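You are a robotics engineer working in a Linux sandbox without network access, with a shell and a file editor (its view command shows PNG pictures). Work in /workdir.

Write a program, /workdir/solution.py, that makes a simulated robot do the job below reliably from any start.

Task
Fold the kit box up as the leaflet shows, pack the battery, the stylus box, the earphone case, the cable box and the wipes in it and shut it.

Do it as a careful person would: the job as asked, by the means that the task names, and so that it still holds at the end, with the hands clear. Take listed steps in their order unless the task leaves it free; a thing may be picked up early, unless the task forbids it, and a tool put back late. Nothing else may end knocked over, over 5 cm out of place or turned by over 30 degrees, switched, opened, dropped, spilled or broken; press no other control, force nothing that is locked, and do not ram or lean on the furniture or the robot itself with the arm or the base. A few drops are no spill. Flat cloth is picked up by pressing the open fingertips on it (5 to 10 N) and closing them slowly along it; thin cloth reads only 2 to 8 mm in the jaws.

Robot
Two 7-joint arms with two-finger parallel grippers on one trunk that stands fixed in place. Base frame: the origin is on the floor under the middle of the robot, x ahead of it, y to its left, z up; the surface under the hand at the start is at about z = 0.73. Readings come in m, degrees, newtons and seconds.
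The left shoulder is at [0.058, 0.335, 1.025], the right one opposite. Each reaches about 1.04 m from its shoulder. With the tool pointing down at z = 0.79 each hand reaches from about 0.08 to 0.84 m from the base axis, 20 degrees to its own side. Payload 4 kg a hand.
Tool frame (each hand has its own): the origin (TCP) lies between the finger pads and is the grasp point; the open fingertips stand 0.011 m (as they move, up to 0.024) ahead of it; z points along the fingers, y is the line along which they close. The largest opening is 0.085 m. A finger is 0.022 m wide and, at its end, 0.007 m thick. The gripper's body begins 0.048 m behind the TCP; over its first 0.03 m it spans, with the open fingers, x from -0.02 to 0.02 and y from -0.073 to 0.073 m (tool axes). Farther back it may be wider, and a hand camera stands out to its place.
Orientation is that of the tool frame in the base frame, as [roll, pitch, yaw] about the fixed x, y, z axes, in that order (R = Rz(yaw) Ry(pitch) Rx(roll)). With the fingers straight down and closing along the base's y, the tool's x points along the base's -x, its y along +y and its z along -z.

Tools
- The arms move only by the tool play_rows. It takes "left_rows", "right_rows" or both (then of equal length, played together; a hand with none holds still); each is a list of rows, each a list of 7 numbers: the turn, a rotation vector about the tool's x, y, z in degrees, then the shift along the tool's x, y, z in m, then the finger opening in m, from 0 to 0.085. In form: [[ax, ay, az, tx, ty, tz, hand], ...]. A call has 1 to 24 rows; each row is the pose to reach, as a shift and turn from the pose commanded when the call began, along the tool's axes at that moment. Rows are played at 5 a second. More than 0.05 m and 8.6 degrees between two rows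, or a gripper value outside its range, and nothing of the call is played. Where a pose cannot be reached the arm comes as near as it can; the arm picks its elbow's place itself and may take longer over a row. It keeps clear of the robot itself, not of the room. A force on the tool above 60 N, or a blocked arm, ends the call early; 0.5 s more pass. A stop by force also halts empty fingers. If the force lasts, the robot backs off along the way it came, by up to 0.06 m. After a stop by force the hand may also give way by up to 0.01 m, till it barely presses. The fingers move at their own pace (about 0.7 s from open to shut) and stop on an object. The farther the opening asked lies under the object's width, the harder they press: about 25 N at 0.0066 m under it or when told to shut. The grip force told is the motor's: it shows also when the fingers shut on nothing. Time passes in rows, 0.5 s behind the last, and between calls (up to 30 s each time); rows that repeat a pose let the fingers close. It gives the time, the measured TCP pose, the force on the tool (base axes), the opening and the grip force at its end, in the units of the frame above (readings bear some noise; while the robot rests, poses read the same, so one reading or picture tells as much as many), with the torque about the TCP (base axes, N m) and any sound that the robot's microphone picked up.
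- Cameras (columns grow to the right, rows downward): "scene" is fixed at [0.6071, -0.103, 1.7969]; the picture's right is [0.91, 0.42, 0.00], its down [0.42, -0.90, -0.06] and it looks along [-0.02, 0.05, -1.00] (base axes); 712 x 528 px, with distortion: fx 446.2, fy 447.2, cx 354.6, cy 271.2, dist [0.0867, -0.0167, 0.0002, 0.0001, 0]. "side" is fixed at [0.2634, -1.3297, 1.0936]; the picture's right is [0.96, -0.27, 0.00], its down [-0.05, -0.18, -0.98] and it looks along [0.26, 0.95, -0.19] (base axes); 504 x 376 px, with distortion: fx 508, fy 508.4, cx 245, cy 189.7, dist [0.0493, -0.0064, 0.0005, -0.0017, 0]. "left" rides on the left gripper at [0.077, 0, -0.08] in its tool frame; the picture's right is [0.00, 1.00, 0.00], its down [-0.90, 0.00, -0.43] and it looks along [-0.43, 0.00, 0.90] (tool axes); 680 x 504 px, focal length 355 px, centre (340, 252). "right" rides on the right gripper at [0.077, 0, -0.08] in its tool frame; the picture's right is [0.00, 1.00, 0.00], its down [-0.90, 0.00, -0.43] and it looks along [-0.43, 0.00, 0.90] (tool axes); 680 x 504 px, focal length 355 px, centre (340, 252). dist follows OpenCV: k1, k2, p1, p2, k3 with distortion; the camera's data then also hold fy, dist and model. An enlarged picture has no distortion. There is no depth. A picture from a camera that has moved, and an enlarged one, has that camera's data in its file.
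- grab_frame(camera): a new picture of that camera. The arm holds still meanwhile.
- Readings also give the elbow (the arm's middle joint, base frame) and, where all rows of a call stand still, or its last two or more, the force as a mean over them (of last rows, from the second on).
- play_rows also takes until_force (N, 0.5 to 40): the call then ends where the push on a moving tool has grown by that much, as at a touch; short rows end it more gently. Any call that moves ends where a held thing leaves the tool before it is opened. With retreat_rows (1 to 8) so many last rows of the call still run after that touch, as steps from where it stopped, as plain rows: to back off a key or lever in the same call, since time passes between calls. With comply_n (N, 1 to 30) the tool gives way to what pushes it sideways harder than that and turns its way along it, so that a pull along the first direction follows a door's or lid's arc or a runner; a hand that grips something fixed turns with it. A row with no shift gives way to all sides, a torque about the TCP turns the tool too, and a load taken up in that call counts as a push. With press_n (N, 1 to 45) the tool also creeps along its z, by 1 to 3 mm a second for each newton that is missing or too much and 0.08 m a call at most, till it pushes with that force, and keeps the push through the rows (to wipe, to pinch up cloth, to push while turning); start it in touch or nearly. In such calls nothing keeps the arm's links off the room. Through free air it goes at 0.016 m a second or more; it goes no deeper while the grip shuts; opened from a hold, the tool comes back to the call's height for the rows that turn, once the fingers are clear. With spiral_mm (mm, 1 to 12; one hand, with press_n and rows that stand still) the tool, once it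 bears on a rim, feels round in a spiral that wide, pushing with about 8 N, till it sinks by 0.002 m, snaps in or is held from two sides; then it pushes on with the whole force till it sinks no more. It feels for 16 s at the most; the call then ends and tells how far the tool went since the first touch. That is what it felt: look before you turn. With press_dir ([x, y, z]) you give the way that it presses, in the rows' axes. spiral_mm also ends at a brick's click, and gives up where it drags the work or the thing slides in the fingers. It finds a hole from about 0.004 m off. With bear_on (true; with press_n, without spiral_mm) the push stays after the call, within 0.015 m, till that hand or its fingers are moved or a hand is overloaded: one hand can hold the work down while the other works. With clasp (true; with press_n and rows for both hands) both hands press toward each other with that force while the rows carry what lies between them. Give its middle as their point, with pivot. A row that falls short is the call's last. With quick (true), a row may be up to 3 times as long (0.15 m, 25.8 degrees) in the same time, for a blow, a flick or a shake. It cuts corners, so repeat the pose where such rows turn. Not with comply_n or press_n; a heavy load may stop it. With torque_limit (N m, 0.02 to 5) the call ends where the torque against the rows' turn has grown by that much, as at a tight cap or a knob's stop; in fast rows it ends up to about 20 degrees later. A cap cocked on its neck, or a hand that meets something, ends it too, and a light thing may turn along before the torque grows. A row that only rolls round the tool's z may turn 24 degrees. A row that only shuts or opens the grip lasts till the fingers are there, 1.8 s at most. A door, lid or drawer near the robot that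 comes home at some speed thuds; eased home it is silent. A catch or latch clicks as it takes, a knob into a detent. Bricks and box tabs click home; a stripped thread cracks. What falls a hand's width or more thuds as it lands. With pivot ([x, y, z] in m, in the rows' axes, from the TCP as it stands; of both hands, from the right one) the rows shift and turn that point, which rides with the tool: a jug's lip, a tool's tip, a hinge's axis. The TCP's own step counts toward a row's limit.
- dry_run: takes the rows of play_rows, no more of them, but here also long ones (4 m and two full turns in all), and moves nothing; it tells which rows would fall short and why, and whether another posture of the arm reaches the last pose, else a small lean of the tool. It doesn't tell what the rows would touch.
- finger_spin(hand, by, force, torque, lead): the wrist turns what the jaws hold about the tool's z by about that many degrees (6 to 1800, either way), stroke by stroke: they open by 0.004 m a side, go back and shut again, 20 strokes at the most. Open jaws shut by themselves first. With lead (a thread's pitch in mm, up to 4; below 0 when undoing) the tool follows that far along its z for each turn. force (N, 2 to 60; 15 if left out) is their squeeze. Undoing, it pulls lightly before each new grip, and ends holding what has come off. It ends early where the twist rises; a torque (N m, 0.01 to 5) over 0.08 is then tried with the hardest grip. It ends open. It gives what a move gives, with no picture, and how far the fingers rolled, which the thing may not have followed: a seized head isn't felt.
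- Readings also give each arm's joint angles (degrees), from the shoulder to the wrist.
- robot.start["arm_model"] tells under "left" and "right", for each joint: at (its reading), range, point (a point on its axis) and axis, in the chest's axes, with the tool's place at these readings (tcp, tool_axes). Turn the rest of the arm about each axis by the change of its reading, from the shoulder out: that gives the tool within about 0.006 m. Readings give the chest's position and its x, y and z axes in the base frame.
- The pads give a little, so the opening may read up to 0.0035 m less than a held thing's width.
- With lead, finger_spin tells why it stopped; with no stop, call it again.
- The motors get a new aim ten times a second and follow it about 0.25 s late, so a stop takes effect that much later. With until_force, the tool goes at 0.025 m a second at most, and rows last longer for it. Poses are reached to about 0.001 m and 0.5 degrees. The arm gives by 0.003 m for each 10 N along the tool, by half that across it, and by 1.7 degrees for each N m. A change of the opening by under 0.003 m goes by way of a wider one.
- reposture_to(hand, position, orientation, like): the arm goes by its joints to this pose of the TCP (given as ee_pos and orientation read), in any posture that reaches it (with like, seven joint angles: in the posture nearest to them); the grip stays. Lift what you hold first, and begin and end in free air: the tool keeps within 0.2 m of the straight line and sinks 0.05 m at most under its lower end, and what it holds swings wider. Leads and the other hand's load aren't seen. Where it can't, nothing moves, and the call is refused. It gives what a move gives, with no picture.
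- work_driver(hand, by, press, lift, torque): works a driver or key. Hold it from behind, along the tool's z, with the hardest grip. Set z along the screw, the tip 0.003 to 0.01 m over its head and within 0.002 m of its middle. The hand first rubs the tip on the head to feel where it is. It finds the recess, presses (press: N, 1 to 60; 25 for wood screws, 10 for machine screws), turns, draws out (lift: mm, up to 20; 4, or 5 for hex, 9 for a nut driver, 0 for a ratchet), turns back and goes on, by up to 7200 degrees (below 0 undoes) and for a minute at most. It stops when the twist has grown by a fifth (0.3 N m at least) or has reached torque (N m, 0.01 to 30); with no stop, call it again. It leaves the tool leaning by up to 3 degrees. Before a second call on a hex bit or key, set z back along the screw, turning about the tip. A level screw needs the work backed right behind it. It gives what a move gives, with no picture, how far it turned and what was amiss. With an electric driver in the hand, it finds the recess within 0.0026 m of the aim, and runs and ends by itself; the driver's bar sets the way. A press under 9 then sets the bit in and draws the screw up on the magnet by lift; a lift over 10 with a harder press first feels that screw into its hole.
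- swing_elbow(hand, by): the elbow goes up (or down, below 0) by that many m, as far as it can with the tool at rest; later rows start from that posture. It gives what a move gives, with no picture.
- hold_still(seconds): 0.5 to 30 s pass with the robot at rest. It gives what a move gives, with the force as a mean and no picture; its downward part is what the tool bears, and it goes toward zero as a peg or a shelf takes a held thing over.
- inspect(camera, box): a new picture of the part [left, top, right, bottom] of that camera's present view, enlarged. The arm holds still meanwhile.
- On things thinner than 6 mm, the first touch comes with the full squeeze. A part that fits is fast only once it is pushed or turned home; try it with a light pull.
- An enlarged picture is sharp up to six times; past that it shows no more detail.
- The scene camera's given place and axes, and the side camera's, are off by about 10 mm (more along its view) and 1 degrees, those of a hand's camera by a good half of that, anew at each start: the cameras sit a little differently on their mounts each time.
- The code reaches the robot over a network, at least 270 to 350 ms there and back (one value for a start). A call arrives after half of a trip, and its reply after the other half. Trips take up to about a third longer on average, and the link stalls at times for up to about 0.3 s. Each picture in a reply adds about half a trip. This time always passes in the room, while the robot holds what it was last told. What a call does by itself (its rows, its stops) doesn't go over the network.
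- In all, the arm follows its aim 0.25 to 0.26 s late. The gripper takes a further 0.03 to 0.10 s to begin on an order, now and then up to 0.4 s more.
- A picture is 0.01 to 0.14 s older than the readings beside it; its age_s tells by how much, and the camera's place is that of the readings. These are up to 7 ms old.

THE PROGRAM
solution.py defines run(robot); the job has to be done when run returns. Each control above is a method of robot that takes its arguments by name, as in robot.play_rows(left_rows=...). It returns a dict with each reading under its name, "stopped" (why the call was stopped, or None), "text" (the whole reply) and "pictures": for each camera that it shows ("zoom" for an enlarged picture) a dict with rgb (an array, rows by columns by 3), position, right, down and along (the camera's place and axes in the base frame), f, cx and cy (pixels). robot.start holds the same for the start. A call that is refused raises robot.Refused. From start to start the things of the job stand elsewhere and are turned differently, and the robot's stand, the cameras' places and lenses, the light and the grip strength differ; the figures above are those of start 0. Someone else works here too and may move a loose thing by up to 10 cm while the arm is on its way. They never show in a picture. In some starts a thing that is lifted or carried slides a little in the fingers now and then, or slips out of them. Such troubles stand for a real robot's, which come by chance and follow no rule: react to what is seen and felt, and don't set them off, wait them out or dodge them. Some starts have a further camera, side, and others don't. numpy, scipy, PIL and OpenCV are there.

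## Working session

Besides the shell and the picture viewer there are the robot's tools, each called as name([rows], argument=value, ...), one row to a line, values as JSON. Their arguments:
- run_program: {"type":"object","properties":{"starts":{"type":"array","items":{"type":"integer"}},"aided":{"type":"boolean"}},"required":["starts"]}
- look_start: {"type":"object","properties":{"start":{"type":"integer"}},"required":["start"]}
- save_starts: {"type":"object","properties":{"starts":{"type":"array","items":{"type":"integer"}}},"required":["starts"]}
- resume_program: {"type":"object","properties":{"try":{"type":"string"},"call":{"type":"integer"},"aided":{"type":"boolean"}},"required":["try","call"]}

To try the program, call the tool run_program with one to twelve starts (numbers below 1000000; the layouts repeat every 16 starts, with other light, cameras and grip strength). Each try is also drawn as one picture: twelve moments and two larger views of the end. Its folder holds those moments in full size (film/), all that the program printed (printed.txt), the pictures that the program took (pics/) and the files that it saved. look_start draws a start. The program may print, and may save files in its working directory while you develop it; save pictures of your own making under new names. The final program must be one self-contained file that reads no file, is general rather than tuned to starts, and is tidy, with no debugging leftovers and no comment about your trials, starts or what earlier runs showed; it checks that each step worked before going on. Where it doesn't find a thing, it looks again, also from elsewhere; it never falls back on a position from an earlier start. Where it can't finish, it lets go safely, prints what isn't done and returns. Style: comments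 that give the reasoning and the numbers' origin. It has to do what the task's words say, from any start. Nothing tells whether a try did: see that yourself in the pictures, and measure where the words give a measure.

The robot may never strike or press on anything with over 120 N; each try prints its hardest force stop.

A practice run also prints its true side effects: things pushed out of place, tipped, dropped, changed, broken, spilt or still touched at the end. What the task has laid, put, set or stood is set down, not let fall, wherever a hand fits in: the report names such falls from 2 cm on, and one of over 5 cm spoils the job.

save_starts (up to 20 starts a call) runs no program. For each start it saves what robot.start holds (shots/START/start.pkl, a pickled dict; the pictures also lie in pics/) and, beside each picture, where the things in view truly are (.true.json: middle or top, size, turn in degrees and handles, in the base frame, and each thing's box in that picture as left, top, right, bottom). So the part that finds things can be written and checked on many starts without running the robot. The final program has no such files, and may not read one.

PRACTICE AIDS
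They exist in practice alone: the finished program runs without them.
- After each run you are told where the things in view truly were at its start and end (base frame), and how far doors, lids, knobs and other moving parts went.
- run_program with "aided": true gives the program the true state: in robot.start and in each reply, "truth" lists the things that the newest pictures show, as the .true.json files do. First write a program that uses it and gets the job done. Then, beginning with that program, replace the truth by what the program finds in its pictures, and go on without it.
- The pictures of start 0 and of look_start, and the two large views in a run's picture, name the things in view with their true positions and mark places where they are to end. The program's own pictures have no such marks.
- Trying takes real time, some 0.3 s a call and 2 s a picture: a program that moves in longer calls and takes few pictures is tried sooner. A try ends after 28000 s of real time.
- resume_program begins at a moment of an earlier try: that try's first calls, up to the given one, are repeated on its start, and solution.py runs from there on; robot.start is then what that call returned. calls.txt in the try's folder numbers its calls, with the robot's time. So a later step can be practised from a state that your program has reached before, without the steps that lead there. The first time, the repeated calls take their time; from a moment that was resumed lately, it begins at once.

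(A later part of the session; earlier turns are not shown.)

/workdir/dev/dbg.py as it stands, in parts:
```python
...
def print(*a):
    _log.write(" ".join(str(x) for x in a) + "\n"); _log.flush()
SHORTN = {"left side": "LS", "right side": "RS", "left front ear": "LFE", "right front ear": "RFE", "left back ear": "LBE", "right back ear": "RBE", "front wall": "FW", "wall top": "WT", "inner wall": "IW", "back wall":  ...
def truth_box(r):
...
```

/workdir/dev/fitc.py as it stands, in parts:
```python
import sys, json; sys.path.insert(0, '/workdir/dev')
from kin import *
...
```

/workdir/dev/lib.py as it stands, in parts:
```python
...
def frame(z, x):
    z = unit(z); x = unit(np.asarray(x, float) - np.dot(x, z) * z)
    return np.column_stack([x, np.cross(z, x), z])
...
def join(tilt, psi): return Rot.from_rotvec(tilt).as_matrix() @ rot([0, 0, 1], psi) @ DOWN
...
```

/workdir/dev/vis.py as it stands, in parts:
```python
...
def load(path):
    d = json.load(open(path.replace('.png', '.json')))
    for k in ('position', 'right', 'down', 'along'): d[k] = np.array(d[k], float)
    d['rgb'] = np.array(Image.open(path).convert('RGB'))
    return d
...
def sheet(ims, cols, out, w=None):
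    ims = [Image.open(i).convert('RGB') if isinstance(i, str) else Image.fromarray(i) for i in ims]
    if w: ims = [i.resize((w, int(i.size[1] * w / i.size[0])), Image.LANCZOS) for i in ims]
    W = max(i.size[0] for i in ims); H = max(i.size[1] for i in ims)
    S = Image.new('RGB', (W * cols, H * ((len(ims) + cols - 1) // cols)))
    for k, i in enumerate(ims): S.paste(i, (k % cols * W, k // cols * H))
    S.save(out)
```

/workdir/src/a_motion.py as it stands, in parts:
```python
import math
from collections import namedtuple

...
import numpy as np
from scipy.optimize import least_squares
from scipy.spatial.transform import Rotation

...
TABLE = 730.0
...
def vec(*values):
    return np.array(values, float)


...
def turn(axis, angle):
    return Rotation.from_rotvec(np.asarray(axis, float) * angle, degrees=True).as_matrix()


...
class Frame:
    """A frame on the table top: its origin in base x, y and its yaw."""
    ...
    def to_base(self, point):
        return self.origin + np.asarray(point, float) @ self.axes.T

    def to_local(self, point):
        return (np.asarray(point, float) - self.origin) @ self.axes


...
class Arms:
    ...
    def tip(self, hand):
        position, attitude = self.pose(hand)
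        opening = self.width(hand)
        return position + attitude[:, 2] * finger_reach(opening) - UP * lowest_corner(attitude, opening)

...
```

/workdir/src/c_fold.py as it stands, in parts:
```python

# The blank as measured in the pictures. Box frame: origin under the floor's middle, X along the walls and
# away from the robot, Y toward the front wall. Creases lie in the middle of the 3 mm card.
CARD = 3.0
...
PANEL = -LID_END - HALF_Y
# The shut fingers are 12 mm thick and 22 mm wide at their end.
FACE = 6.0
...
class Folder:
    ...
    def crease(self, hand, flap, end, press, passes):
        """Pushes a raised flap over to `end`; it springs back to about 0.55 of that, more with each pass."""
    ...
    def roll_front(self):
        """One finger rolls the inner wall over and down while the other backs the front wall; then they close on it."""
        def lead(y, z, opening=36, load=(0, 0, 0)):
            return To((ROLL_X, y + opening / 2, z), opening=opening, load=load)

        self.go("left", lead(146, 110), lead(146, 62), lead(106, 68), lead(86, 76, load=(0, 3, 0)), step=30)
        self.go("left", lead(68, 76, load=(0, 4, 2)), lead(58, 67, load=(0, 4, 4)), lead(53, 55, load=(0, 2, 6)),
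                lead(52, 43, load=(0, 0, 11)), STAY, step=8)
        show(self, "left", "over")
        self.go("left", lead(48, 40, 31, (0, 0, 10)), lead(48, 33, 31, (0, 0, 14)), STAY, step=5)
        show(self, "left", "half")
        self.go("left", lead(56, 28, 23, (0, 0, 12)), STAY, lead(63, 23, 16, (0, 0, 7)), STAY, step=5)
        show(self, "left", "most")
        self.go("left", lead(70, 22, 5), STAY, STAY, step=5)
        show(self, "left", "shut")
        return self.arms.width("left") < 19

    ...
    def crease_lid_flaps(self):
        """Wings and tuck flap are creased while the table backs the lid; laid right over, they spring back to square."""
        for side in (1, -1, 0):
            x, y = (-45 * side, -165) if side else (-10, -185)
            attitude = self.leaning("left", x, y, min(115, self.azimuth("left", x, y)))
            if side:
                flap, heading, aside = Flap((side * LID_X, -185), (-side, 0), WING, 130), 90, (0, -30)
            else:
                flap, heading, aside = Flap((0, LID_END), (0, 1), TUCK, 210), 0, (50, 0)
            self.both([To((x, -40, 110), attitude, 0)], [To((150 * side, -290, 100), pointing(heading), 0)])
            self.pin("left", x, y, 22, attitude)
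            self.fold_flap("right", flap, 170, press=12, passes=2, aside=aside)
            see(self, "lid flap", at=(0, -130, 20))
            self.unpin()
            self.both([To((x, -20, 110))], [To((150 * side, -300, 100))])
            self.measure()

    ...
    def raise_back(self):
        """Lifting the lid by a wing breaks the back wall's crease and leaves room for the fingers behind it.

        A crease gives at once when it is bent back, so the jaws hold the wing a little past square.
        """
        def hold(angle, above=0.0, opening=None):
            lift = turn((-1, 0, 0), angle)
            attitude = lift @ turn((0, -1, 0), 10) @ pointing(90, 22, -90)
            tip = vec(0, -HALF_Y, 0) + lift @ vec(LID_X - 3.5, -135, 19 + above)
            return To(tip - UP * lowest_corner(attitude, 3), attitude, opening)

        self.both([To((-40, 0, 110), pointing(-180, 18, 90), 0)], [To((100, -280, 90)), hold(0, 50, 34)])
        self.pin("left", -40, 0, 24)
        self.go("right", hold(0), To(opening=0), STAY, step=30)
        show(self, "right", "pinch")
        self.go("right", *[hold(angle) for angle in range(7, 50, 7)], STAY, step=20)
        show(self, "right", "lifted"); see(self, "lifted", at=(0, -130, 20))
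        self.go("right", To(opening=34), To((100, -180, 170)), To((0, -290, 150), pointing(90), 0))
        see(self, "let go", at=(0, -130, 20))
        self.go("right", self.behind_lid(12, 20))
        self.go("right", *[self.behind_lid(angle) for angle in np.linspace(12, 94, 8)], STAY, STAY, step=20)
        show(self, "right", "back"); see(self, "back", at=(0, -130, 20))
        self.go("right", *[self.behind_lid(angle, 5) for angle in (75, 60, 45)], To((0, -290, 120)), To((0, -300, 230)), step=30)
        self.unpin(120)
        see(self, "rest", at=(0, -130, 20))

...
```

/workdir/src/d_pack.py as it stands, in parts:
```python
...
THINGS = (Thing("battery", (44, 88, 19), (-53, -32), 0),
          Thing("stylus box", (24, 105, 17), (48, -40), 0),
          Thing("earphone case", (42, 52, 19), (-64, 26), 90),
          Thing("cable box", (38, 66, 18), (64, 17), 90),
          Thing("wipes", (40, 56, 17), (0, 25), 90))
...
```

View /workdir/tmp.png

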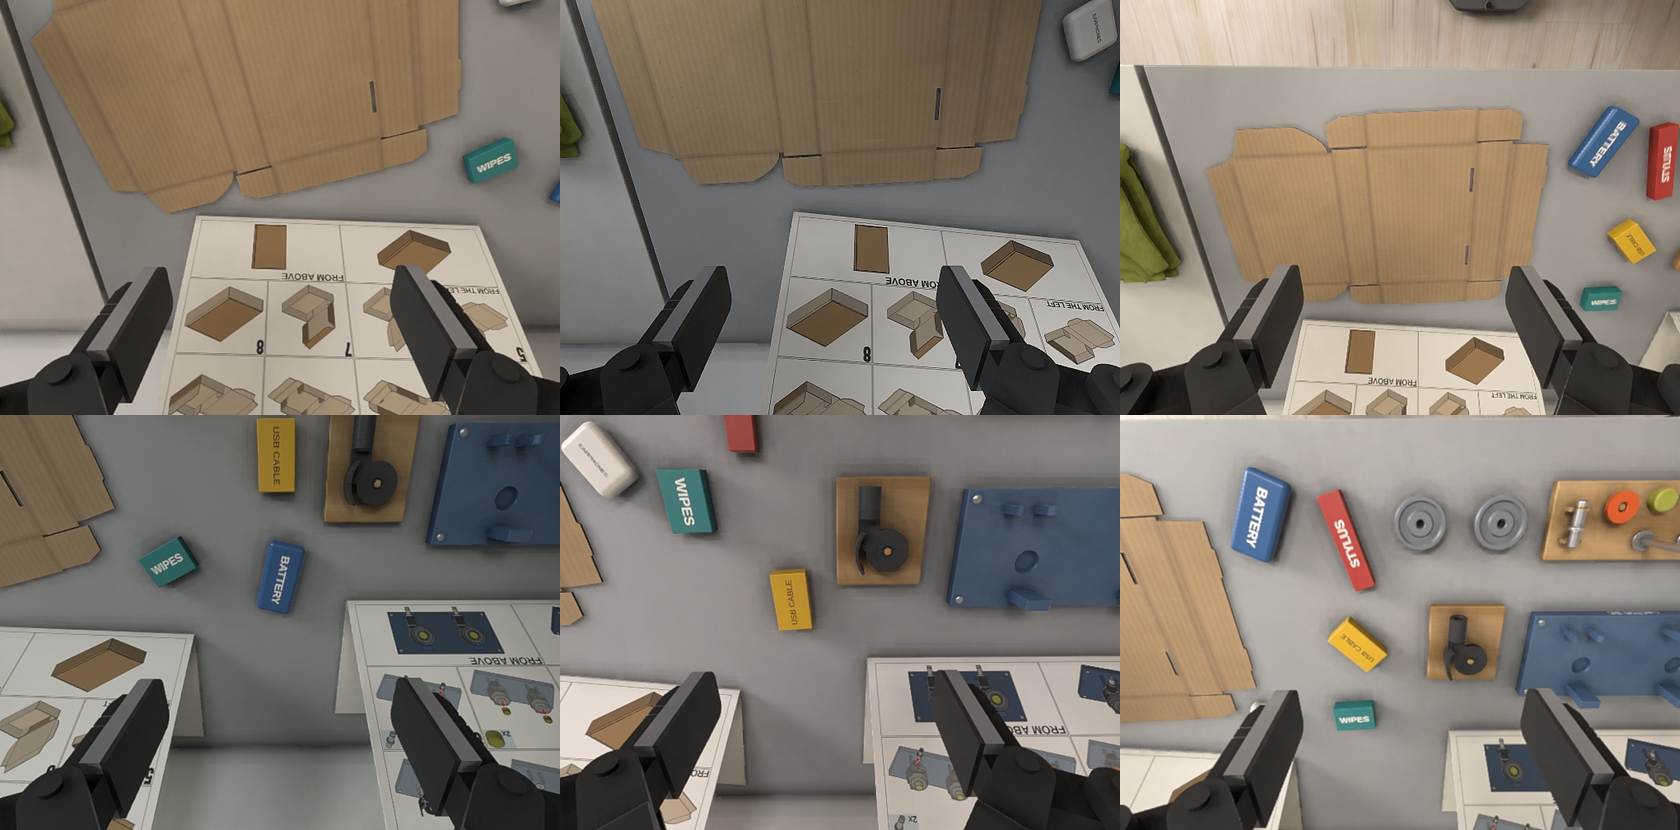

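```bash
cd /workdir && python3 - <<'EOF'
p='src/a_motion.py'; s=open(p).read()
s=s.replace("from scipy.optimize import least_squares\n","from scipy.ndimage import map_coordinates\nfrom scipy.spatial import ConvexHull\n")
s=s.replace("import math\n","import itertools\nimport math\n")
open(p,'w').write(s)
p='src/c_fold.py'; s=open(p).read()
i=s.index("# The blank as measured"); j=s.index("# The shut fingers are")
open(p,'w').write(s[:i]+s[j:])
EOF
cat > src/b_see.py <<'EOF'


# The blank as measured in the pictures. Box frame: origin under the floor's middle, X along the walls and
# away from the robot, Y toward the front wall. Creases lie in the middle of the 3 mm card.
CARD = 3.0
HALF_X, HALF_Y = 116.5, 76.5
WALL = 45.0
WALL_TOP = 6.6
EAR_Y = 73.0
INNER = 43.5
LID_X, LID_END = 113.0, -265.0
WING = 36.0
TUCK = 37.0
PANEL = -LID_END - HALF_Y


def strip(half_width, y0, y1):
    return [(-half_width, y0), (half_width, y0), (half_width, y1), (-half_width, y1)]


# Each panel: the one it hangs on, and its flat outline, which begins with the crease. Paired ones are given for +X.
PANELS = {
    "floor": (None, strip(HALF_X, -HALF_Y, HALF_Y)),
    "front wall": ("floor", strip(HALF_X, HALF_Y, HALF_Y + WALL)),
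    "wall top": ("front wall", strip(HALF_X, HALF_Y + WALL, HALF_Y + WALL + WALL_TOP)),
    "inner wall": ("wall top", strip(111, HALF_Y + WALL + WALL_TOP, HALF_Y + WALL + WALL_TOP + INNER)),
    "back wall": ("floor", strip(HALF_X, -HALF_Y, -HALF_Y - WALL)),
    "lid": ("back wall", strip(LID_X, -HALF_Y - WALL, LID_END)),
    "tuck flap": ("lid", [(-108, LID_END), (108, LID_END), (98, LID_END - TUCK), (-98, LID_END - TUCK)]),
}
for _side in (1, -1):
    for _name, _parent, _outline in (
            ("side", "floor", [(HALF_X, -EAR_Y), (HALF_X, EAR_Y), (HALF_X + WALL, EAR_Y), (HALF_X + WALL, -EAR_Y)]),
            ("front ear", ("side", _side), [(119, EAR_Y), (160, EAR_Y), (160, 112), (150, 130), (119, 130)]),
            ("back ear", ("side", _side), [(119, -EAR_Y), (160, -EAR_Y), (160, -106), (150, -124), (119, -124)]),
            ("wing", "lid", [(LID_X, -128), (LID_X, -258), (LID_X + WING, -250), (LID_X + WING, -185), (143, -158), (131, -141)])):
        PANELS[_name, _side] = (_parent, [(_side * x, y) for x, y in _outline])


class Model:
    """A thing's colour and its shape: convex slabs, each an array [variant, face, corner, xyz].

    The variants are the extremes of what is not known about the shape, such as how far a flap has sprung back.
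    """

    def __init__(self, colour, slabs, spacing):
        self.colour, self.slabs, self.spacing = colour, slabs, spacing
        self.size = max(np.abs(slab[..., :2]).max() for slab in slabs)
        points, ahead = [], []
        for slab in slabs:
            for face, corner in itertools.product(range(2), range(slab.shape[2])):
                a, b = slab[:, face, corner - 1], slab[:, face, corner]
                length = np.linalg.norm(b[0] - a[0])
                for along in np.arange(3, length - 3, spacing):
                    points.append(a + (b - a) * along / length)
                    ahead.append(a[0] + (b - a)[0] * (along + 1) / length)
        self.points, self.ahead = np.stack(points, axis=1), np.array(ahead)

    def clearance(self, view, frame, spots):
        """How far spots of the table lie outside the model's silhouette in a view."""
        hulls = [ConvexHull(view.cast(frame.to_base(slab.reshape(-1, 3)))).equations for slab in self.slabs]
        return np.min([(spots @ hull[:, :2].T + hull[:, 2]).max(axis=-1) for hull in hulls], axis=0)

    def silhouette(self, view, frame):
        """The model's points that surely lie on its silhouette, and the outward normals there."""
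        spots = view.cast(frame.to_base(self.points))
        normals = (view.cast(frame.to_base(self.ahead)) - spots[0]) @ [[0, 1], [-1, 0]]
        normals /= np.linalg.norm(normals, axis=1, keepdims=True)
        out, back = (np.min([self.clearance(view, frame, spots[0] + way * step * normals) - 0.8 * step
                             for step in (1, 4, 8)], axis=0) > -0.5 for way in (1, -1))
        sure = (out != back) & (np.ptp((spots * normals).sum(axis=-1), axis=0) < 1.2)
        return self.points[:, sure].mean(axis=0), np.where(out[:, None], normals, -normals)[sure]


def box_model(folds):
    """The box with its creases folded as given: panel name -> (least, greatest) angle; the others lie flat."""
    def folded(name, points, picks):
        parent, outline = PANELS[name]
        if parent is None:
            return points
        a, b, c = (vec(*corner, CARD / 2) for corner in outline[:3])
        axis = (b - a) / np.linalg.norm(b - a) * np.sign(np.cross(b - a, c - a)[2])
        angle = folds.get(name, (0, 0))[picks[0]]
        return folded(parent, a + (points - a) @ turn(axis, angle).T, picks[::-1])

    slabs = []
    for name, (_, outline) in PANELS.items():
        flat = np.array([[(*corner, z) for corner in outline] for z in (0, CARD)], float)
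        slabs.append(np.array([folded(name, flat, picks) for picks in itertools.product((0, 1), repeat=2)]))
    return Model(CARD_COLOUR, slabs, spacing=5)


def block_model(colour, width, length, height):
    corners = strip(width / 2, -length / 2, length / 2)
    return Model(colour, [np.array([[[(y, x, z) for x, y in corners] for z in (0, height)]], float)], spacing=2)


# Colours are (red - green, blue - green) over the mean of the three, once the table has been made grey.
CARD_COLOUR = (0.26, -0.30)


class View:
    """A picture that is read on the plane of the table, with the camera's mounting error taken out."""

    def __init__(self, camera, picture, mount):
        self.camera, self.picture = camera, picture
        self.rgb = cv2.GaussianBlur(np.asarray(picture["rgb"], np.float32), (0, 0), 0.7)
        self.remount(mount)
        table = self.read(np.mgrid[300:750:12, -500:400:12].T.reshape(-1, 2).astype(float))
        grey = table[(np.ptp(table, axis=1) < 0.2 * table.max(axis=1)) & (table.min(axis=1) > 45)]
        self.grey = np.median(grey, axis=0) if len(grey) > 10 else vec(130, 130, 130)

    def remount(self, mount):
        """`mount` is the camera's shift (mm) and turn (degrees) along its own axes."""
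        axes = np.array([self.picture[key] for key in ("right", "down", "along")], float)
        self.position = 1000 * np.asarray(self.picture["position"], float) + mount[:3] @ axes
        self.axes = turn(mount[3:], 1) @ axes

    def cast(self, points):
        """The spots of the table that points of the room hide."""
        rays = points - self.position
        return self.position[:2] + rays[..., :2] * (TABLE - self.position[2]) / np.minimum(rays[..., 2:], -10)

    def rays(self, spots):
        return (np.dstack([spots[..., 0], spots[..., 1], 0 * spots[..., 0] + TABLE]).reshape(*spots.shape[:-1], 3)
                - self.position) @ self.axes.T

    def read(self, spots):
        """The colours at spots of the table; NaN outside the picture."""
        x, y, z = np.moveaxis(self.rays(spots), -1, 0)
        x, y = x / np.maximum(z, 1), y / np.maximum(z, 1)
        k1, k2, p1, p2, k3 = self.picture.get("dist", np.zeros(5))
        r2 = np.minimum(x * x + y * y, 3)
        radial = 1 + r2 * (k1 + r2 * (k2 + r2 * k3))
        x, y = x * radial + 2 * p1 * x * y + p2 * (r2 + 2 * x * x), y * radial + p1 * (r2 + 2 * y * y) + 2 * p2 * x * y
        pixels = [self.picture.get("fy", self.picture["f"]) * y + self.picture["cy"] - 0.5,
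                  self.picture["f"] * x + self.picture["cx"] - 0.5]
        return np.stack([map_coordinates(self.rgb[..., k], pixels, order=1, cval=np.nan) for k in range(3)], axis=-1)

    def tint(self, spots):
        rgb = self.read(spots) / self.grey
        light = rgb.mean(axis=-1)
        return (rgb[..., ::2] - rgb[..., 1:2]) / (light[..., None] + 0.03), light

    def likeness(self, spots, colour):
        """0 for the table, 1 for the colour. Shadows leave the tint as it is; white is told by its brightness."""
        tint, light = self.tint(spots)
        if colour is None:
            return np.clip((light - 1.05) / 0.3, 0, 1) * np.clip(3 - np.linalg.norm(tint, axis=-1) / 0.08, 0, 1)
        along, across = np.moveaxis(tint @ [[colour[0], -colour[1]], [colour[1], colour[0]]] / np.dot(colour, colour), -1, 0)
        return np.clip(along, 0, 1) * np.clip(2.5 - 6 * np.abs(across), 0, 1) * np.clip(5 - 2.5 * along, 0, 1)

    def edges(self, model, frame, reach):
        """Looks across the silhouette, `reach` mm either way, for the step from the model's colour to another."""
        points, normals = model.silhouette(self, frame)
        offsets = np.arange(-reach - 3, reach + 3.1, 0.5)
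        spots = self.cast(frame.to_base(points))
        profiles = self.likeness(spots[:, None] + offsets[:, None] * normals[:, None], model.colour)
        gaps = offsets[6:-6, None] - offsets
        kernel = gaps * np.exp(-gaps ** 2 / 3) * (np.abs(gaps) <= 3)
        steps = np.nan_to_num(profiles) @ (kernel / kernel[0].clip(0).sum()).T
        steps[np.isnan(profiles) @ (np.abs(gaps) <= 3).T] = 0
        best = np.argmax(steps * (1 - 0.4 * np.abs(offsets[6:-6]) / reach), axis=1)
        peak = steps.clip(0) ** 4 * (np.abs(np.arange(steps.shape[1]) - best[:, None]) <= 3)
        found = steps[np.arange(len(best)), best] > 0.25
        offset = (peak @ offsets[6:-6])[found] / peak.sum(axis=1)[found]
        return points[found], normals[found], self.rays(spots[found] + offset[:, None] * normals[found])

    def search(self, model, middle, span, yaws):
        """The pose within `span` of `middle` where the model's colour best fills its silhouette and ends there."""
        cell, band = model.size / 60 + 1.2, model.size / 20 + 7

        def grid(half):
            x, y = (np.arange(-math.ceil(h / cell), math.ceil(h / cell) + 1) * cell for h in half)
            return middle + np.stack(np.meshgrid(x, y, indexing="ij"), axis=-1)

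        margin = np.full(2, 1.25 * model.size + 2 * band)
        scene = np.nan_to_num(self.likeness(grid(span + margin), model.colour)).astype(np.float32)
        best = (-1.0, None)
        for yaw in yaws:
            clear = model.clearance(self, Frame(*middle, yaw), grid(margin))
            inside, ring = clear < -1, (clear > 1) & (clear < band)
            scores = cv2.matchTemplate(scene, np.float32(inside / inside.sum() - ring / ring.sum()), cv2.TM_CCORR)
            shift = (np.unravel_index(scores.argmax(), scores.shape) - (vec(*scores.shape) - 1) / 2) * cell
            if scores.max() > best[0]:
                best = (scores.max(), Frame(*(middle + shift), yaw))
        return best


class Eyes:
    """Takes pictures and fits models to them. The flat blank also serves to calibrate the three cameras."""

    CAMERAS = ("scene", "left", "right")

    def __init__(self, robot):
        self.robot = robot
        self.mounts = np.zeros((3, 6))
        spread = vec(10, 10, 20, 1, 1, 1, *[6, 6, 6, 0.6, 0.6, 0.6] * 2)
        self.knowledge = np.diag(spread ** -2)

    def view(self, camera, picture=None):
        picture = picture or self.robot.grab_frame(camera=camera)["pictures"][camera]
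        return View(camera, picture, self.mounts[self.CAMERAS.index(camera)])

    def close_up(self, middle, half):
        """The scene camera's enlarged picture of a square of the table."""
        whole = self.view("scene", self.robot.start["pictures"]["scene"])
        x, y, z = whole.rays(middle + half * np.array([(1, 0), (0, 1), (-1, 0), (0, -1)])).T
        height, width = whole.rgb.shape[:2]
        u = np.clip(whole.picture["f"] * x / z + whole.picture["cx"], 0, width)
        v = np.clip(whole.picture["f"] * y / z + whole.picture["cy"], 0, height)
        reply = self.robot.inspect(camera="scene", box=[int(u.min()), int(v.min()), int(u.max()), int(v.max())])
        return self.view("scene", reply["pictures"]["zoom"])

    def fit(self, model, frame, views, reaches, calibrate=False):
        """Moves a model till its silhouette lies on the edges in the views.

        Returns the pose and its support: how many mm of edge hold it in its least sure direction.
        The unknowns are x, y, yaw, a swell of the outline by blur or rounded edges, and the cameras' mounts.
        """
        x = prior = vec(*frame.origin[:2], frame.yaw, 0, *self.mounts.ravel())
        free = len(x) if calibrate else 4
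        known = np.zeros((free, free))
        known[:4, :4] = np.diag(vec(300, 300, 100, 1) ** -2)
        known[4:, 4:] = self.knowledge[:free - 4, :free - 4]

        def misfit(x):
            gaps = []
            for view, (points, normals, rays) in zip(views, seen):
                view.remount(x[4:].reshape(3, 6)[self.CAMERAS.index(view.camera)])
                gap = view.cast(view.position + rays @ view.axes) - view.cast(Frame(*x[:3]).to_base(points))
                gaps.append((gap * normals).sum(axis=1) - x[3])
            return np.concatenate(gaps)

        for reach in reaches:
            seen = [view.edges(model, Frame(*x[:3]), reach) for view in views]
            slopes = np.column_stack([(misfit(x + 0.01 * unit) - misfit(x)) / 0.01 for unit in np.eye(len(x))[:free]])
            gaps, step = misfit(x), np.zeros(free)
            for scale in np.geomspace(2 * reach, 1.5 + reach / 5, 8):
                weights = (1 + ((gaps + slopes @ step) / scale) ** 2) ** -2
                shown = slopes.T * weights @ slopes
                step = -np.linalg.solve(shown / 4 + known, slopes.T * weights @ gaps / 4 + known @ (x - prior)[:free])
            x = x + np.pad(step, (0, len(x) - free))
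            misfit(x)
        per_mm = vec(1, 1, 100 / model.size)
        support = model.spacing * np.linalg.eigvalsh(shown[:3, :3] * per_mm * per_mm[:, None])[0]
        if calibrate and support > 100:
            self.mounts = x[4:].reshape(3, 6)
            self.knowledge = np.linalg.inv(np.linalg.inv(shown / 4 + known)[4:, 4:])
        return Frame(*x[:3]), support
EOF
cat > dev/S.py <<'EOF'
import sys, pickle, json, glob, time
sys.path.insert(0,'/workdir/dev')
for _f in sorted(glob.glob('/workdir/src/[a-e]_*.py')): exec(compile(open(_f).read(), _f, 'exec'))
import vis
np.set_printoptions(precision=1, suppress=True, linewidth=200)
def shot(n):
    s=pickle.load(open(f'/workdir/shots/{n}/start.pkl','rb')); T={}
    for f in glob.glob(f'/workdir/shots/{n}/pics/*.true.json'):
        d=json.load(open(f))
        for t in (d if isinstance(d,list) else d.get('things',d)): T[t['name']]=t
    return s,T
def pic(path):
    d=vis.load(path)
    if 'dist' in d: d['dist']=np.array(d['dist'])
    return d
def flat(view, frame, xr, yr, res=0.5, colour='rgb'):
    Y,X=np.meshgrid(np.arange(yr[1],yr[0],-res),np.arange(xr[1],xr[0],-res))
    spots=frame.to_base(np.stack([X,Y,0*X],-1))[...,:2]
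    if colour=='rgb': im=np.nan_to_num(view.read(spots)).astype(np.uint8)
    else: im=np.repeat((255*np.nan_to_num(view.likeness(spots,colour))).astype(np.uint8)[...,None],3,2)
    def px(spots):
        l=frame.to_local(np.c_[spots,np.full(len(spots),TABLE)]); return np.c_[(yr[1]-l[:,1])/res,(xr[1]-l[:,0])/res]
    return np.ascontiguousarray(im),px
def overlay(view, model, frame, xr=(-175,175), yr=(-315,190), res=0.5, colour='rgb'):
    im,px=flat(view,frame,xr,yr,res,colour)
    p,n=model.silhouette(view,frame)
    for u in px(view.cast(frame.to_base(p))): cv2.circle(im,tuple(np.round(u).astype(int).tolist()),1,(0,0,255),-1)
    p,n,r=view.edges(model,frame,3)
    for u in px(view.cast(view.position+r@view.axes)): cv2.circle(im,tuple(np.round(u).astype(int).tolist()),1,(255,0,0),-1)
    return im
EOF
cat > dev/t1.py <<'EOF'
from S import *
m=box_model({})
for n in range(16):
    s,T=shot(n); e=Eyes(None); t0=time.time()
    vs=[e.view(c,s['pictures'][c]) for c in e.CAMERAS]
    sc,f=vs[0].search(m,vec(500,-120),vec(250,300),range(-45,46,3)); t1=time.time()
    f,sup=e.fit(m,f,vs[:1],(12,5)); f0=f
    f,sup=e.fit(m,f,vs,(30,12,5,3),True)
    b=T['kit box']; tr=vec(1000*b['centre'][0],1000*b['centre'][1],b['yaw']%360-180)
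    print(n,'%.2f'%sc,vec(*f0.origin[:2],f0.yaw)-tr,vec(*f.origin[:2],f.yaw)-tr,int(sup),e.mounts.ravel(),'%.1f %.1f'%(t1-t0,time.time()-t1))
    if n==12: vis.sheet([overlay(vs[2],m,f,res=0.33)],1,'/workdir/tmp.png')
EOF
cd dev && python3 t1.py
```

```text
0 0.64 [-12.7 -17.5  -0.5] [ 0.3 -4.2 -0.5] 705 [  5.3  -3.4 -21.5  -0.3  -0.8   0.1  -1.8  -1.9  -2.3  -0.1   0.2  -0.1  -0.1   2.1  -0.9   0.2   0.1  -0. ] 1.0 0.6
1 0.61 [-3.3  1.3  0. ] [ 7.3  3.2 -0.2] 964 [  0.   -5.4 -10.2  -0.    0.5  -0.3   3.6  -0.5 -11.1   0.    0.5   0.2  -2.7   4.5  -0.1   0.2   0.7   0. ] 1.1 0.7
2 0.58 [ 6.   0.2 -0.5] [ 1.6 -2.7 -0.7] 1033 [  2.9   7.7 -20.1  -0.7   0.2  -0.3   3.8   2.   -0.8  -0.   -0.2   0.   -4.   -1.5  -7.9  -0.5  -0.2  -0.1] 1.0 0.6
3 0.67 [-5.2 25.4  0.8] [-1.3 -2.1  0.5] 948 [ 8.5 -4.4 -7.8 -0.2 -0.8 -0.3  4.3  0.  -2.9 -0.  -0.2  0.1 -1.   0.8 -0.4  0.2  0.3 -0.2] 1.1 0.6
4 0.65 [-9.1 21.9  0.6] [ 1.5 -2.5 -0. ] 993 [  4.2   2.7 -22.6  -0.3  -0.9  -0.6   0.1   2.1 -10.8  -0.1   0.4   0.5   1.8   2.2   3.5   0.5   0.1  -0.3] 1.0 0.6
5 0.55 [1.9 1.  0.1] [ 2.3 -5.  -0.2] 733 [ -4.2   2.9 -11.9  -0.3  -0.4  -0.2   4.2   3.   -2.    0.3  -0.1   0.2  -6.2  -0.1  -3.7  -0.1   0.5   0.3] 1.0 0.7
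6 0.50 [  5.5 -11.9   0.5] [ 1.9 -2.8  0.4] 963 [ -2.3   0.3 -19.3   0.1  -0.7   0.    2.4  -2.5  -4.9   0.1   0.3   0.1  -2.1   0.8   6.1   0.   -0.1  -0.2] 1.1 0.6
7 0.58 [ -0.6 -15.4   0.9] [6.4 7.3 0.6] 883 [ 4.9  7.   8.1 -0.3  1.5 -0.6  0.   0.   0.   0.   0.   0.   0.9  3.  -0.3  0.5 -0.3 -0.3] 1.0 0.5
8 0.60 [-12.5 -16.5   0.3] [ 5.3 -0.7 -0.3] 971 [  5.8  -3.9 -20.6  -0.3   1.6  -0.9   5.5   2.5   2.8   0.4  -0.3  -0.1  -3.3   1.2  -9.6  -0.2   0.    0.3] 1.0 0.6
9 0.54 [-7.4 22.8  0.7] [2.  0.9 0.4] 1110 [-0.8  5.6 25.8  0.9  0.7 -0.4  1.2  6.5 -5.4  0.1 -0.1  0.8  0.1 -7.3  3.8  0.5  0.4 -0.3] 1.0 0.7
10 0.64 [ 8.4 18.8  0.1] [ 1.4 -6.  -0.2] 1266 [ -7.5   0.6 -18.9  -0.7   0.6  -0.4   2.   -0.8   0.3  -0.3  -0.3   0.3   0.4  -0.4  -1.1  -0.   -0.   -0.2] 1.0 0.6
11 0.69 [-6.6  5.3 -0.5] [ 1.3 -3.6  0.1] 794 [  7.6  -2.  -15.6  -0.3   0.2   0.6   4.1   1.2  -0.4   0.4   0.1  -0.2  -1.3   2.6  -6.9  -0.2  -0.1  -0.1] 1.1 0.6
12 0.60 [-13.3  10.7   0.4] [ 5.6  4.7 -0. ] 1110 [ 1.8 -5.4 -9.9 -0.7  0.5 -0.4  0.9  1.6  1.6 -0.2 -0.1 -0.2  0.6  0.4 -7.9  0.6 -0.5  0.2] 1.0 0.6
13 0.60 [  7.1 -13.3  -0.4] [ 4.5 -3.4 -0. ] 1176 [ -3.4  10.  -15.6  -0.5   0.5   0.3   2.1   0.8   8.3   0.2  -0.3  -0.1  -3.    2.1  -5.2   0.5   0.3   0.2] 1.1 0.6
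14 0.48 [  3.1 -35.3   0. ] [  3.8 -11.2  -0.4] 894 [-6.7  1.6 -9.3  0.7  0.8 -0.5  2.5  3.7  3.7  0.1 -0.   0.2 -4.9 -2.2 -9.2 -0.1  0.3  0.4] 1.0 0.6
15 0.65 [-3.3 19.3  0.3] [ 0.2 -4.4 -0.3] 1040 [ -8.6   4.5 -16.5  -0.1   0.7  -0.6   5.9   0.2  -1.5   0.   -0.5   0.6  -2.9  -1.1  -1.8   0.3   0.4  -0.3] 1.0 0.6
```

View /workdir/tmp.png

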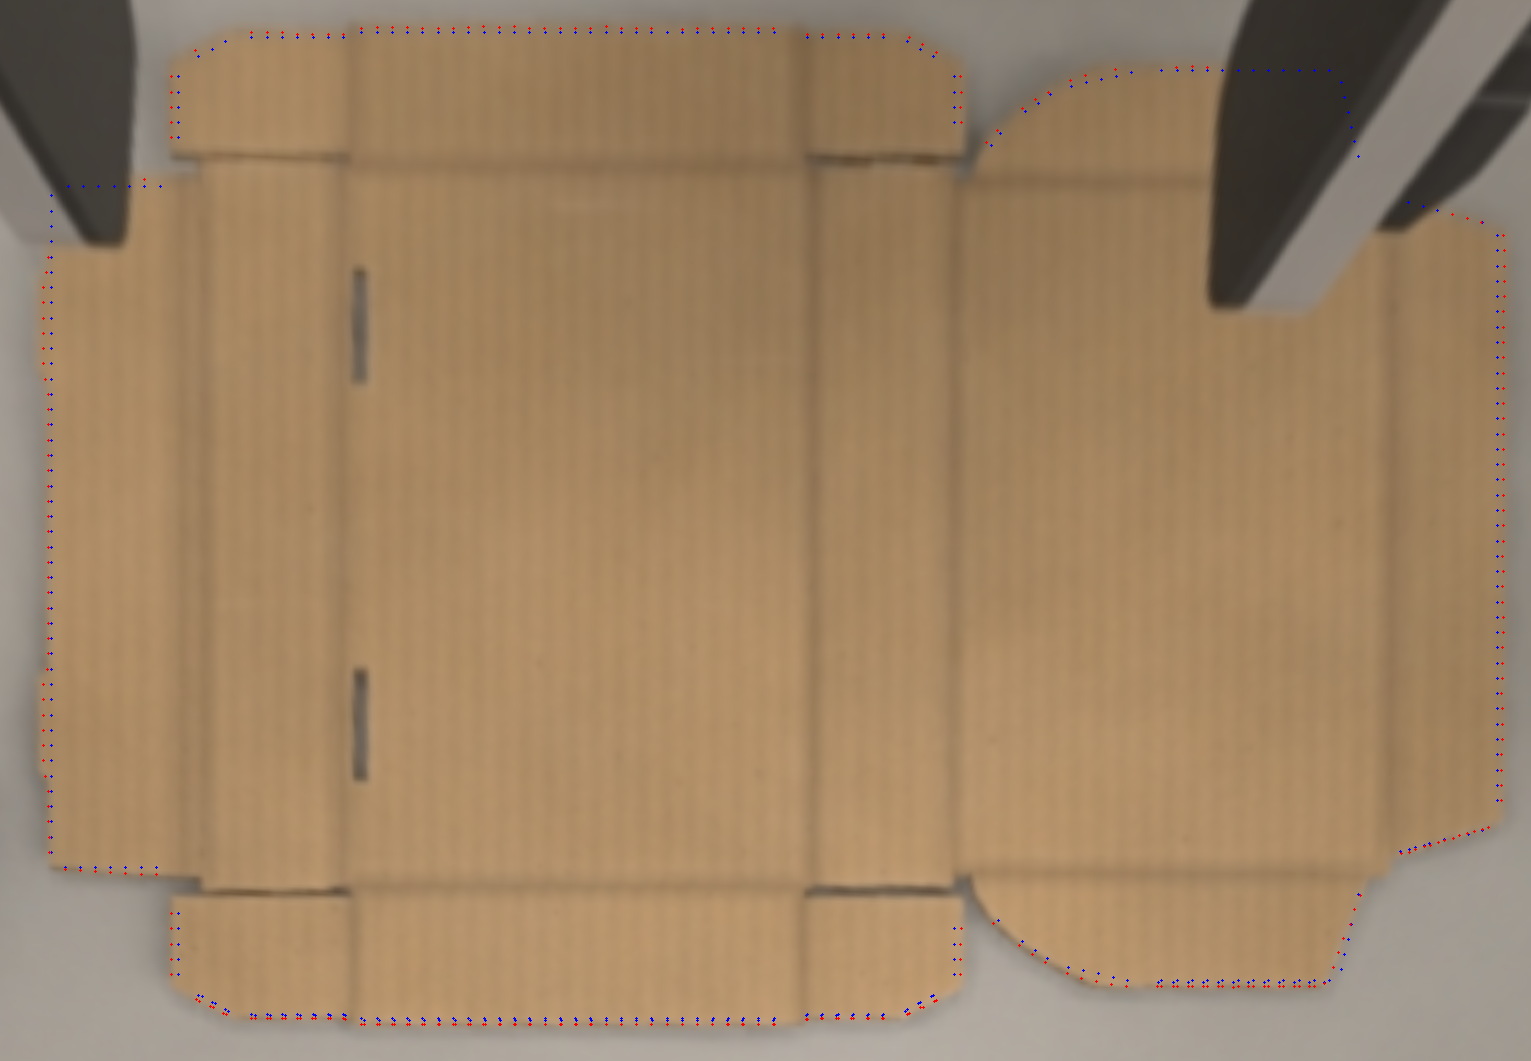

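```bash
cd /workdir && python3 - <<'EOF'
p='src/b_see.py'; s=open(p).read()
old=s[s.index("    def tint(self"):s.index("    def edges(")]
new='''    def tint(self, spots):
        rgb = self.read(spots) / self.grey
        light = rgb.mean(axis=-1)
        return (rgb[..., ::2] - rgb[..., 1:2]) / (light[..., None] + 0.03), light

    def likeness(self, spots, colour, linear=False):
        """0 for the table, 1 for the colour. Shadows leave the tint as it is; white is told by its brightness.

        The `linear` form grows with the light, so that a blurred edge has its steepest step in the right place.
        """
        tint, light = self.tint(spots)
        if colour is None:
            level = np.clip((light - 1.05) / 0.3, -3 * linear, 1 + 2 * linear)
            return level * np.clip(3 - np.linalg.norm(tint, axis=-1) / 0.08, 0, 1)
        along, across = np.moveaxis(tint @ [[colour[0], -colour[1]], [colour[1], colour[0]]] / np.dot(colour, colour), -1, 0)
        level = along * light if linear else np.clip(along, 0, 1)
        return level * np.clip(2.5 - 6 * np.abs(across), 0, 1) * np.clip(5 - 2.5 * along, 0, 1)

'''
s=s.replace(old,new).replace("normals[:, None], model.colour)","normals[:, None], model.colour, linear=True)").replace("best] > 0.25","best] > 0.2")
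open(p,'w').write(s)
EOF
cat > dev/t2.py <<'EOF'
from S import *
import collections
m=box_model({})
R=collections.defaultdict(list); M=[]; tints=collections.defaultdict(list)
for n in range(16):
    s,T=shot(n); e=Eyes(None)
    vs=[e.view(c,s['pictures'][c]) for c in e.CAMERAS]
    sc,f=vs[0].search(m,vec(500,-120),vec(250,300),range(-45,46,3))
    f,sup=e.fit(m,f,vs[:1],(12,5)); f,sup=e.fit(m,f,vs,(30,12,5,3),True); M.append(e.mounts.ravel())
    for v in vs:
        p,nn,r=v.edges(m,f,4); g=((v.cast(v.position+r@v.axes)-v.cast(f.to_base(p)))*nn).sum(1)
        for q,k in zip(p,g): R[(v.camera=='scene',int(round(abs(q[0])/12))*12,int(round(q[1]/25))*25)].append(k)
        t,l=v.tint(f.to_base(np.c_[np.mgrid[-100:100:10,-250:150:10].T.reshape(-1,2),np.zeros(800)])[:,:2]); ok=np.isfinite(l)&(t[:,0]>.1)
        if ok.sum()>20: tints['card',v.camera=='scene'].append([*np.median(t[ok],0),np.median(l[ok])])
        for name in ('battery','stylus box','earphone case','cable box','wipes'):
            if name not in T: continue
            th=T[name]; fr=Frame(1000*th['centre'][0],1000*th['centre'][1],th['yaw']); sz=1000*np.array(th['size'])
            P=fr.to_base(np.array([(a*sz[0],b*sz[1],sz[2]) for a in np.linspace(-.35,.35,7) for b in np.linspace(-.35,.35,7)]))
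            t,l=v.tint(v.cast(P))
            if np.isfinite(l).all() and (name=='earphone case' or np.linalg.norm(np.median(t,0))>.3): tints[name,v.camera=='scene'].append([*np.median(t,0),np.median(l)])
print(np.mean(M,0)); print(np.std(M,0))
for sc in (False,True): print(sc,' '.join('%d,%d:%.1f'%(k[1],k[2],np.median(v)) for k,v in sorted(R.items()) if k[0]==sc and len(v)>15))
np.set_printoptions(precision=2)
for k,v in sorted(tints.items()): print(k,len(v),np.percentile(v,[5,50,95],axis=0).T.ravel())
print({k:T[k]['size'] for k in ('battery','stylus box','earphone case','cable box','wipes')})
EOF
cd dev && python3 t2.py
```

```text
[  0.3   3.5 -11.1  -0.3   0.2  -0.3   2.5   0.9  -1.3   0.1  -0.    0.2  -2.    0.3  -2.4   0.1   0.2  -0. ]
[ 5.   4.5 12.6  0.4  0.8  0.3  2.   2.3  4.8  0.2  0.3  0.3  2.2  2.8  4.7  0.3  0.3  0.3]
False 0,-300:1.7 0,175:0.9 12,-300:1.7 12,175:0.9 24,-300:1.5 24,175:0.9 36,-300:1.7 36,175:0.8 48,-300:1.7 48,175:1.7 60,-300:1.7 60,175:3.4 72,-300:1.7 72,175:3.4 84,-300:1.7 84,175:1.2 96,-300:-0.1 96,175:0.8 108,-275:0.2 108,125:3.0 108,150:2.1 108,175:0.9 120,-250:0.3 120,-125:2.2 132,-250:-0.7 132,-150:1.8 132,-125:2.8 132,125:2.4 144,-250:-0.9 144,-225:1.2 144,-200:1.3 144,-175:2.9 144,-150:1.4 144,-125:2.8 144,125:2.3 156,-125:1.4 156,-100:0.9 156,-75:0.9 156,-50:1.3 156,-25:1.3 156,0:1.3 156,25:1.3 156,50:1.3 156,75:0.9 156,100:0.9 156,125:1.4
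True 0,-300:1.8 0,175:0.9 12,-300:1.8 12,175:0.9 24,-300:1.8 24,175:0.9 36,-300:1.8 36,175:0.9 48,-300:1.8 48,175:1.8 60,-300:1.8 60,175:3.3 72,-300:1.8 72,175:3.3 84,-300:1.8 84,175:1.4 96,-300:0.1 96,-275:0.1 96,175:0.9 108,-275:0.3 108,150:2.0 108,175:0.9 120,-250:0.8 132,-250:-0.1 132,-150:1.3 132,-125:2.4 132,125:2.5 144,-250:-0.0 144,-225:1.4 144,-200:1.3 144,-175:2.8 144,-150:0.9 144,-125:2.4 144,125:2.5 156,-125:1.8 156,-100:1.1 156,-75:1.3 156,-50:1.4 156,-25:1.4 156,0:1.4 156,25:1.4 156,50:1.4 156,75:1.3 156,100:0.9 156,125:1.5
('battery', False) 19 [-0.33 -0.29 -0.23  0.35  0.41  0.43  0.63  0.69  0.8 ]
('battery', True) 16 [-0.3  -0.25 -0.16  0.29  0.37  0.41  0.65  0.69  0.82]
('cable box', False) 24 [ 0.28  0.3   0.31 -0.79 -0.76 -0.7   0.9   0.98  1.03]
('cable box', True) 16 [ 0.28  0.29  0.31 -0.77 -0.74 -0.7   0.85  0.92  1.  ]
('card', False) 27 [ 0.17  0.18  0.18 -0.23 -0.22 -0.22  0.87  0.94  1.  ]
('card', True) 16 [ 0.17  0.17  0.18 -0.23 -0.22 -0.22  0.87  0.91  0.96]
('earphone case', False) 27 [ 0.01  0.01  0.02 -0.04 -0.03 -0.02  0.98  1.52  1.64]
('earphone case', True) 16 [ 0.    0.01  0.02 -0.04 -0.03 -0.02  1.21  1.44  1.53]
('stylus box', False) 13 [ 0.53  0.83  0.97 -0.06 -0.05 -0.04  0.63  0.72  0.79]
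('stylus box', True) 16 [ 0.5   0.67  0.87 -0.05 -0.04 -0.03  0.64  0.68  0.79]
('wipes', False) 29 [-0.6  -0.56 -0.42 -0.01 -0.    0.    0.67  0.73  0.79]
('wipes', True) 15 [-0.57 -0.52 -0.42 -0.01 -0.    0.01  0.66  0.72  0.76]
{'battery': [0.044, 0.088, 0.019], 'stylus box': [0.024, 0.105, 0.017], 'earphone case': [0.042, 0.052, 0.019], 'cable box': [0.038, 0.066, 0.018], 'wipes': [0.04, 0.056, 0.017]}
```

```bash
cd /workdir && python3 - <<'EOF'
p='src/b_see.py'; s=open(p).read()
s=s.replace("CARD_COLOUR = (0.26, -0.30)","CARD_COLOUR = (0.175, -0.22)")
s=s.replace("(160, 112), (150, 130), (119, 130)","(160, 113), (150, 131.5), (119, 131.5)").replace("(160, -106), (150, -124), (119, -124)","(160, -107), (150, -125.5), (119, -125.5)")
s=s.replace("(LID_X + WING, -250), (LID_X + WING, -185), (143, -158), (131, -141)","(LID_X + WING, -248), (LID_X + WING, -175), (144, -158), (132, -141)")
s=s.replace("strip(111, HALF_Y","strip(112.5, HALF_Y").replace("(-108, LID_END), (108, LID_END), (98, LID_END - TUCK), (-98,","(-107.5, LID_END), (107.5, LID_END), (97.5, LID_END - TUCK), (-97.5,")
s=s.replace('''            ("wing", "lid",''','''            ("tab", "inner wall", [(47, 171.6), (81, 171.6), (78, 174.4), (50, 174.4)]),
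            ("wing", "lid",''')
s=s.replace("def __init__(self, colour, slabs, spacing):\n        self.colour, self.slabs, self.spacing = colour, slabs, spacing","def __init__(self, colour, slabs, spacing, rounding):\n        self.colour, self.slabs, self.spacing, self.rounding = colour, slabs, spacing, rounding")
s=s.replace("slabs, spacing=5)","slabs, spacing=5, rounding=0.02)").replace("float)], spacing=2)","float)],\n                 spacing=2, rounding=1.0)").replace("vec(300, 300, 100, 1) ** -2","vec(300, 300, 100, model.rounding) ** -2")
open(p,'w').write(s)
EOF
cd dev && python3 t2.py | head -4
```

```text
[-2.2  0.1 -2.4 -0.1  0.1 -0.2  0.7 -0.1  0.1 -0.  -0.1  0.  -0.7 -0.1 -0.6 -0.1  0.1  0. ]
[ 4.2  4.2 12.1  0.4  0.7  0.3  2.2  1.7  4.9  0.2  0.3  0.3  2.   2.1  4.7  0.3  0.3  0.2]
False 0,-300:0.1 0,175:-0.1 12,-300:0.1 12,175:-0.1 24,-300:0.1 24,175:-0.1 36,-300:0.1 36,175:-0.1 48,-300:0.1 48,175:-0.0 60,-300:0.1 60,175:0.1 72,-300:0.2 72,175:0.1 84,-300:0.2 84,175:-0.1 96,-300:-0.9 96,175:-0.1 108,-275:-0.3 108,150:0.0 108,175:-0.4 120,-250:-0.3 132,-250:-1.3 132,-150:0.7 132,-125:0.7 132,125:0.2 144,-250:-0.8 144,-225:0.1 144,-200:0.1 144,-175:0.3 144,-150:0.1 144,-125:0.6 144,125:0.2 156,-125:-0.1 156,-100:-0.1 156,-75:-0.1 156,-50:0.1 156,-25:0.1 156,0:0.1 156,25:0.1 156,50:0.1 156,75:-0.0 156,100:-0.1 156,125:-0.1
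True 0,-300:0.1 0,175:-0.1 12,-300:0.1 12,175:-0.1 24,-300:0.1 24,175:-0.1 36,-300:0.2 36,175:-0.1 48,-300:0.1 48,175:0.1 60,-300:0.1 60,175:0.0 72,-300:0.2 72,175:0.0 84,-300:0.2 84,175:-0.0 96,-300:-0.8 96,-275:-0.3 96,175:-0.1 108,-275:-0.2 108,150:-0.0 108,175:-0.2 120,-250:-0.1 132,-250:-0.8 132,-150:0.2 132,-125:0.4 132,125:0.2 144,-250:-0.3 144,-225:0.1 144,-200:0.1 144,-175:0.2 144,-150:-0.0 144,-125:0.3 144,125:0.2 156,-125:-0.0 156,-100:-0.1 156,-75:0.0 156,-50:0.1 156,-25:0.1 156,0:0.1 156,25:0.1 156,50:0.1 156,75:-0.0 156,100:-0.1 156,125:-0.2
```

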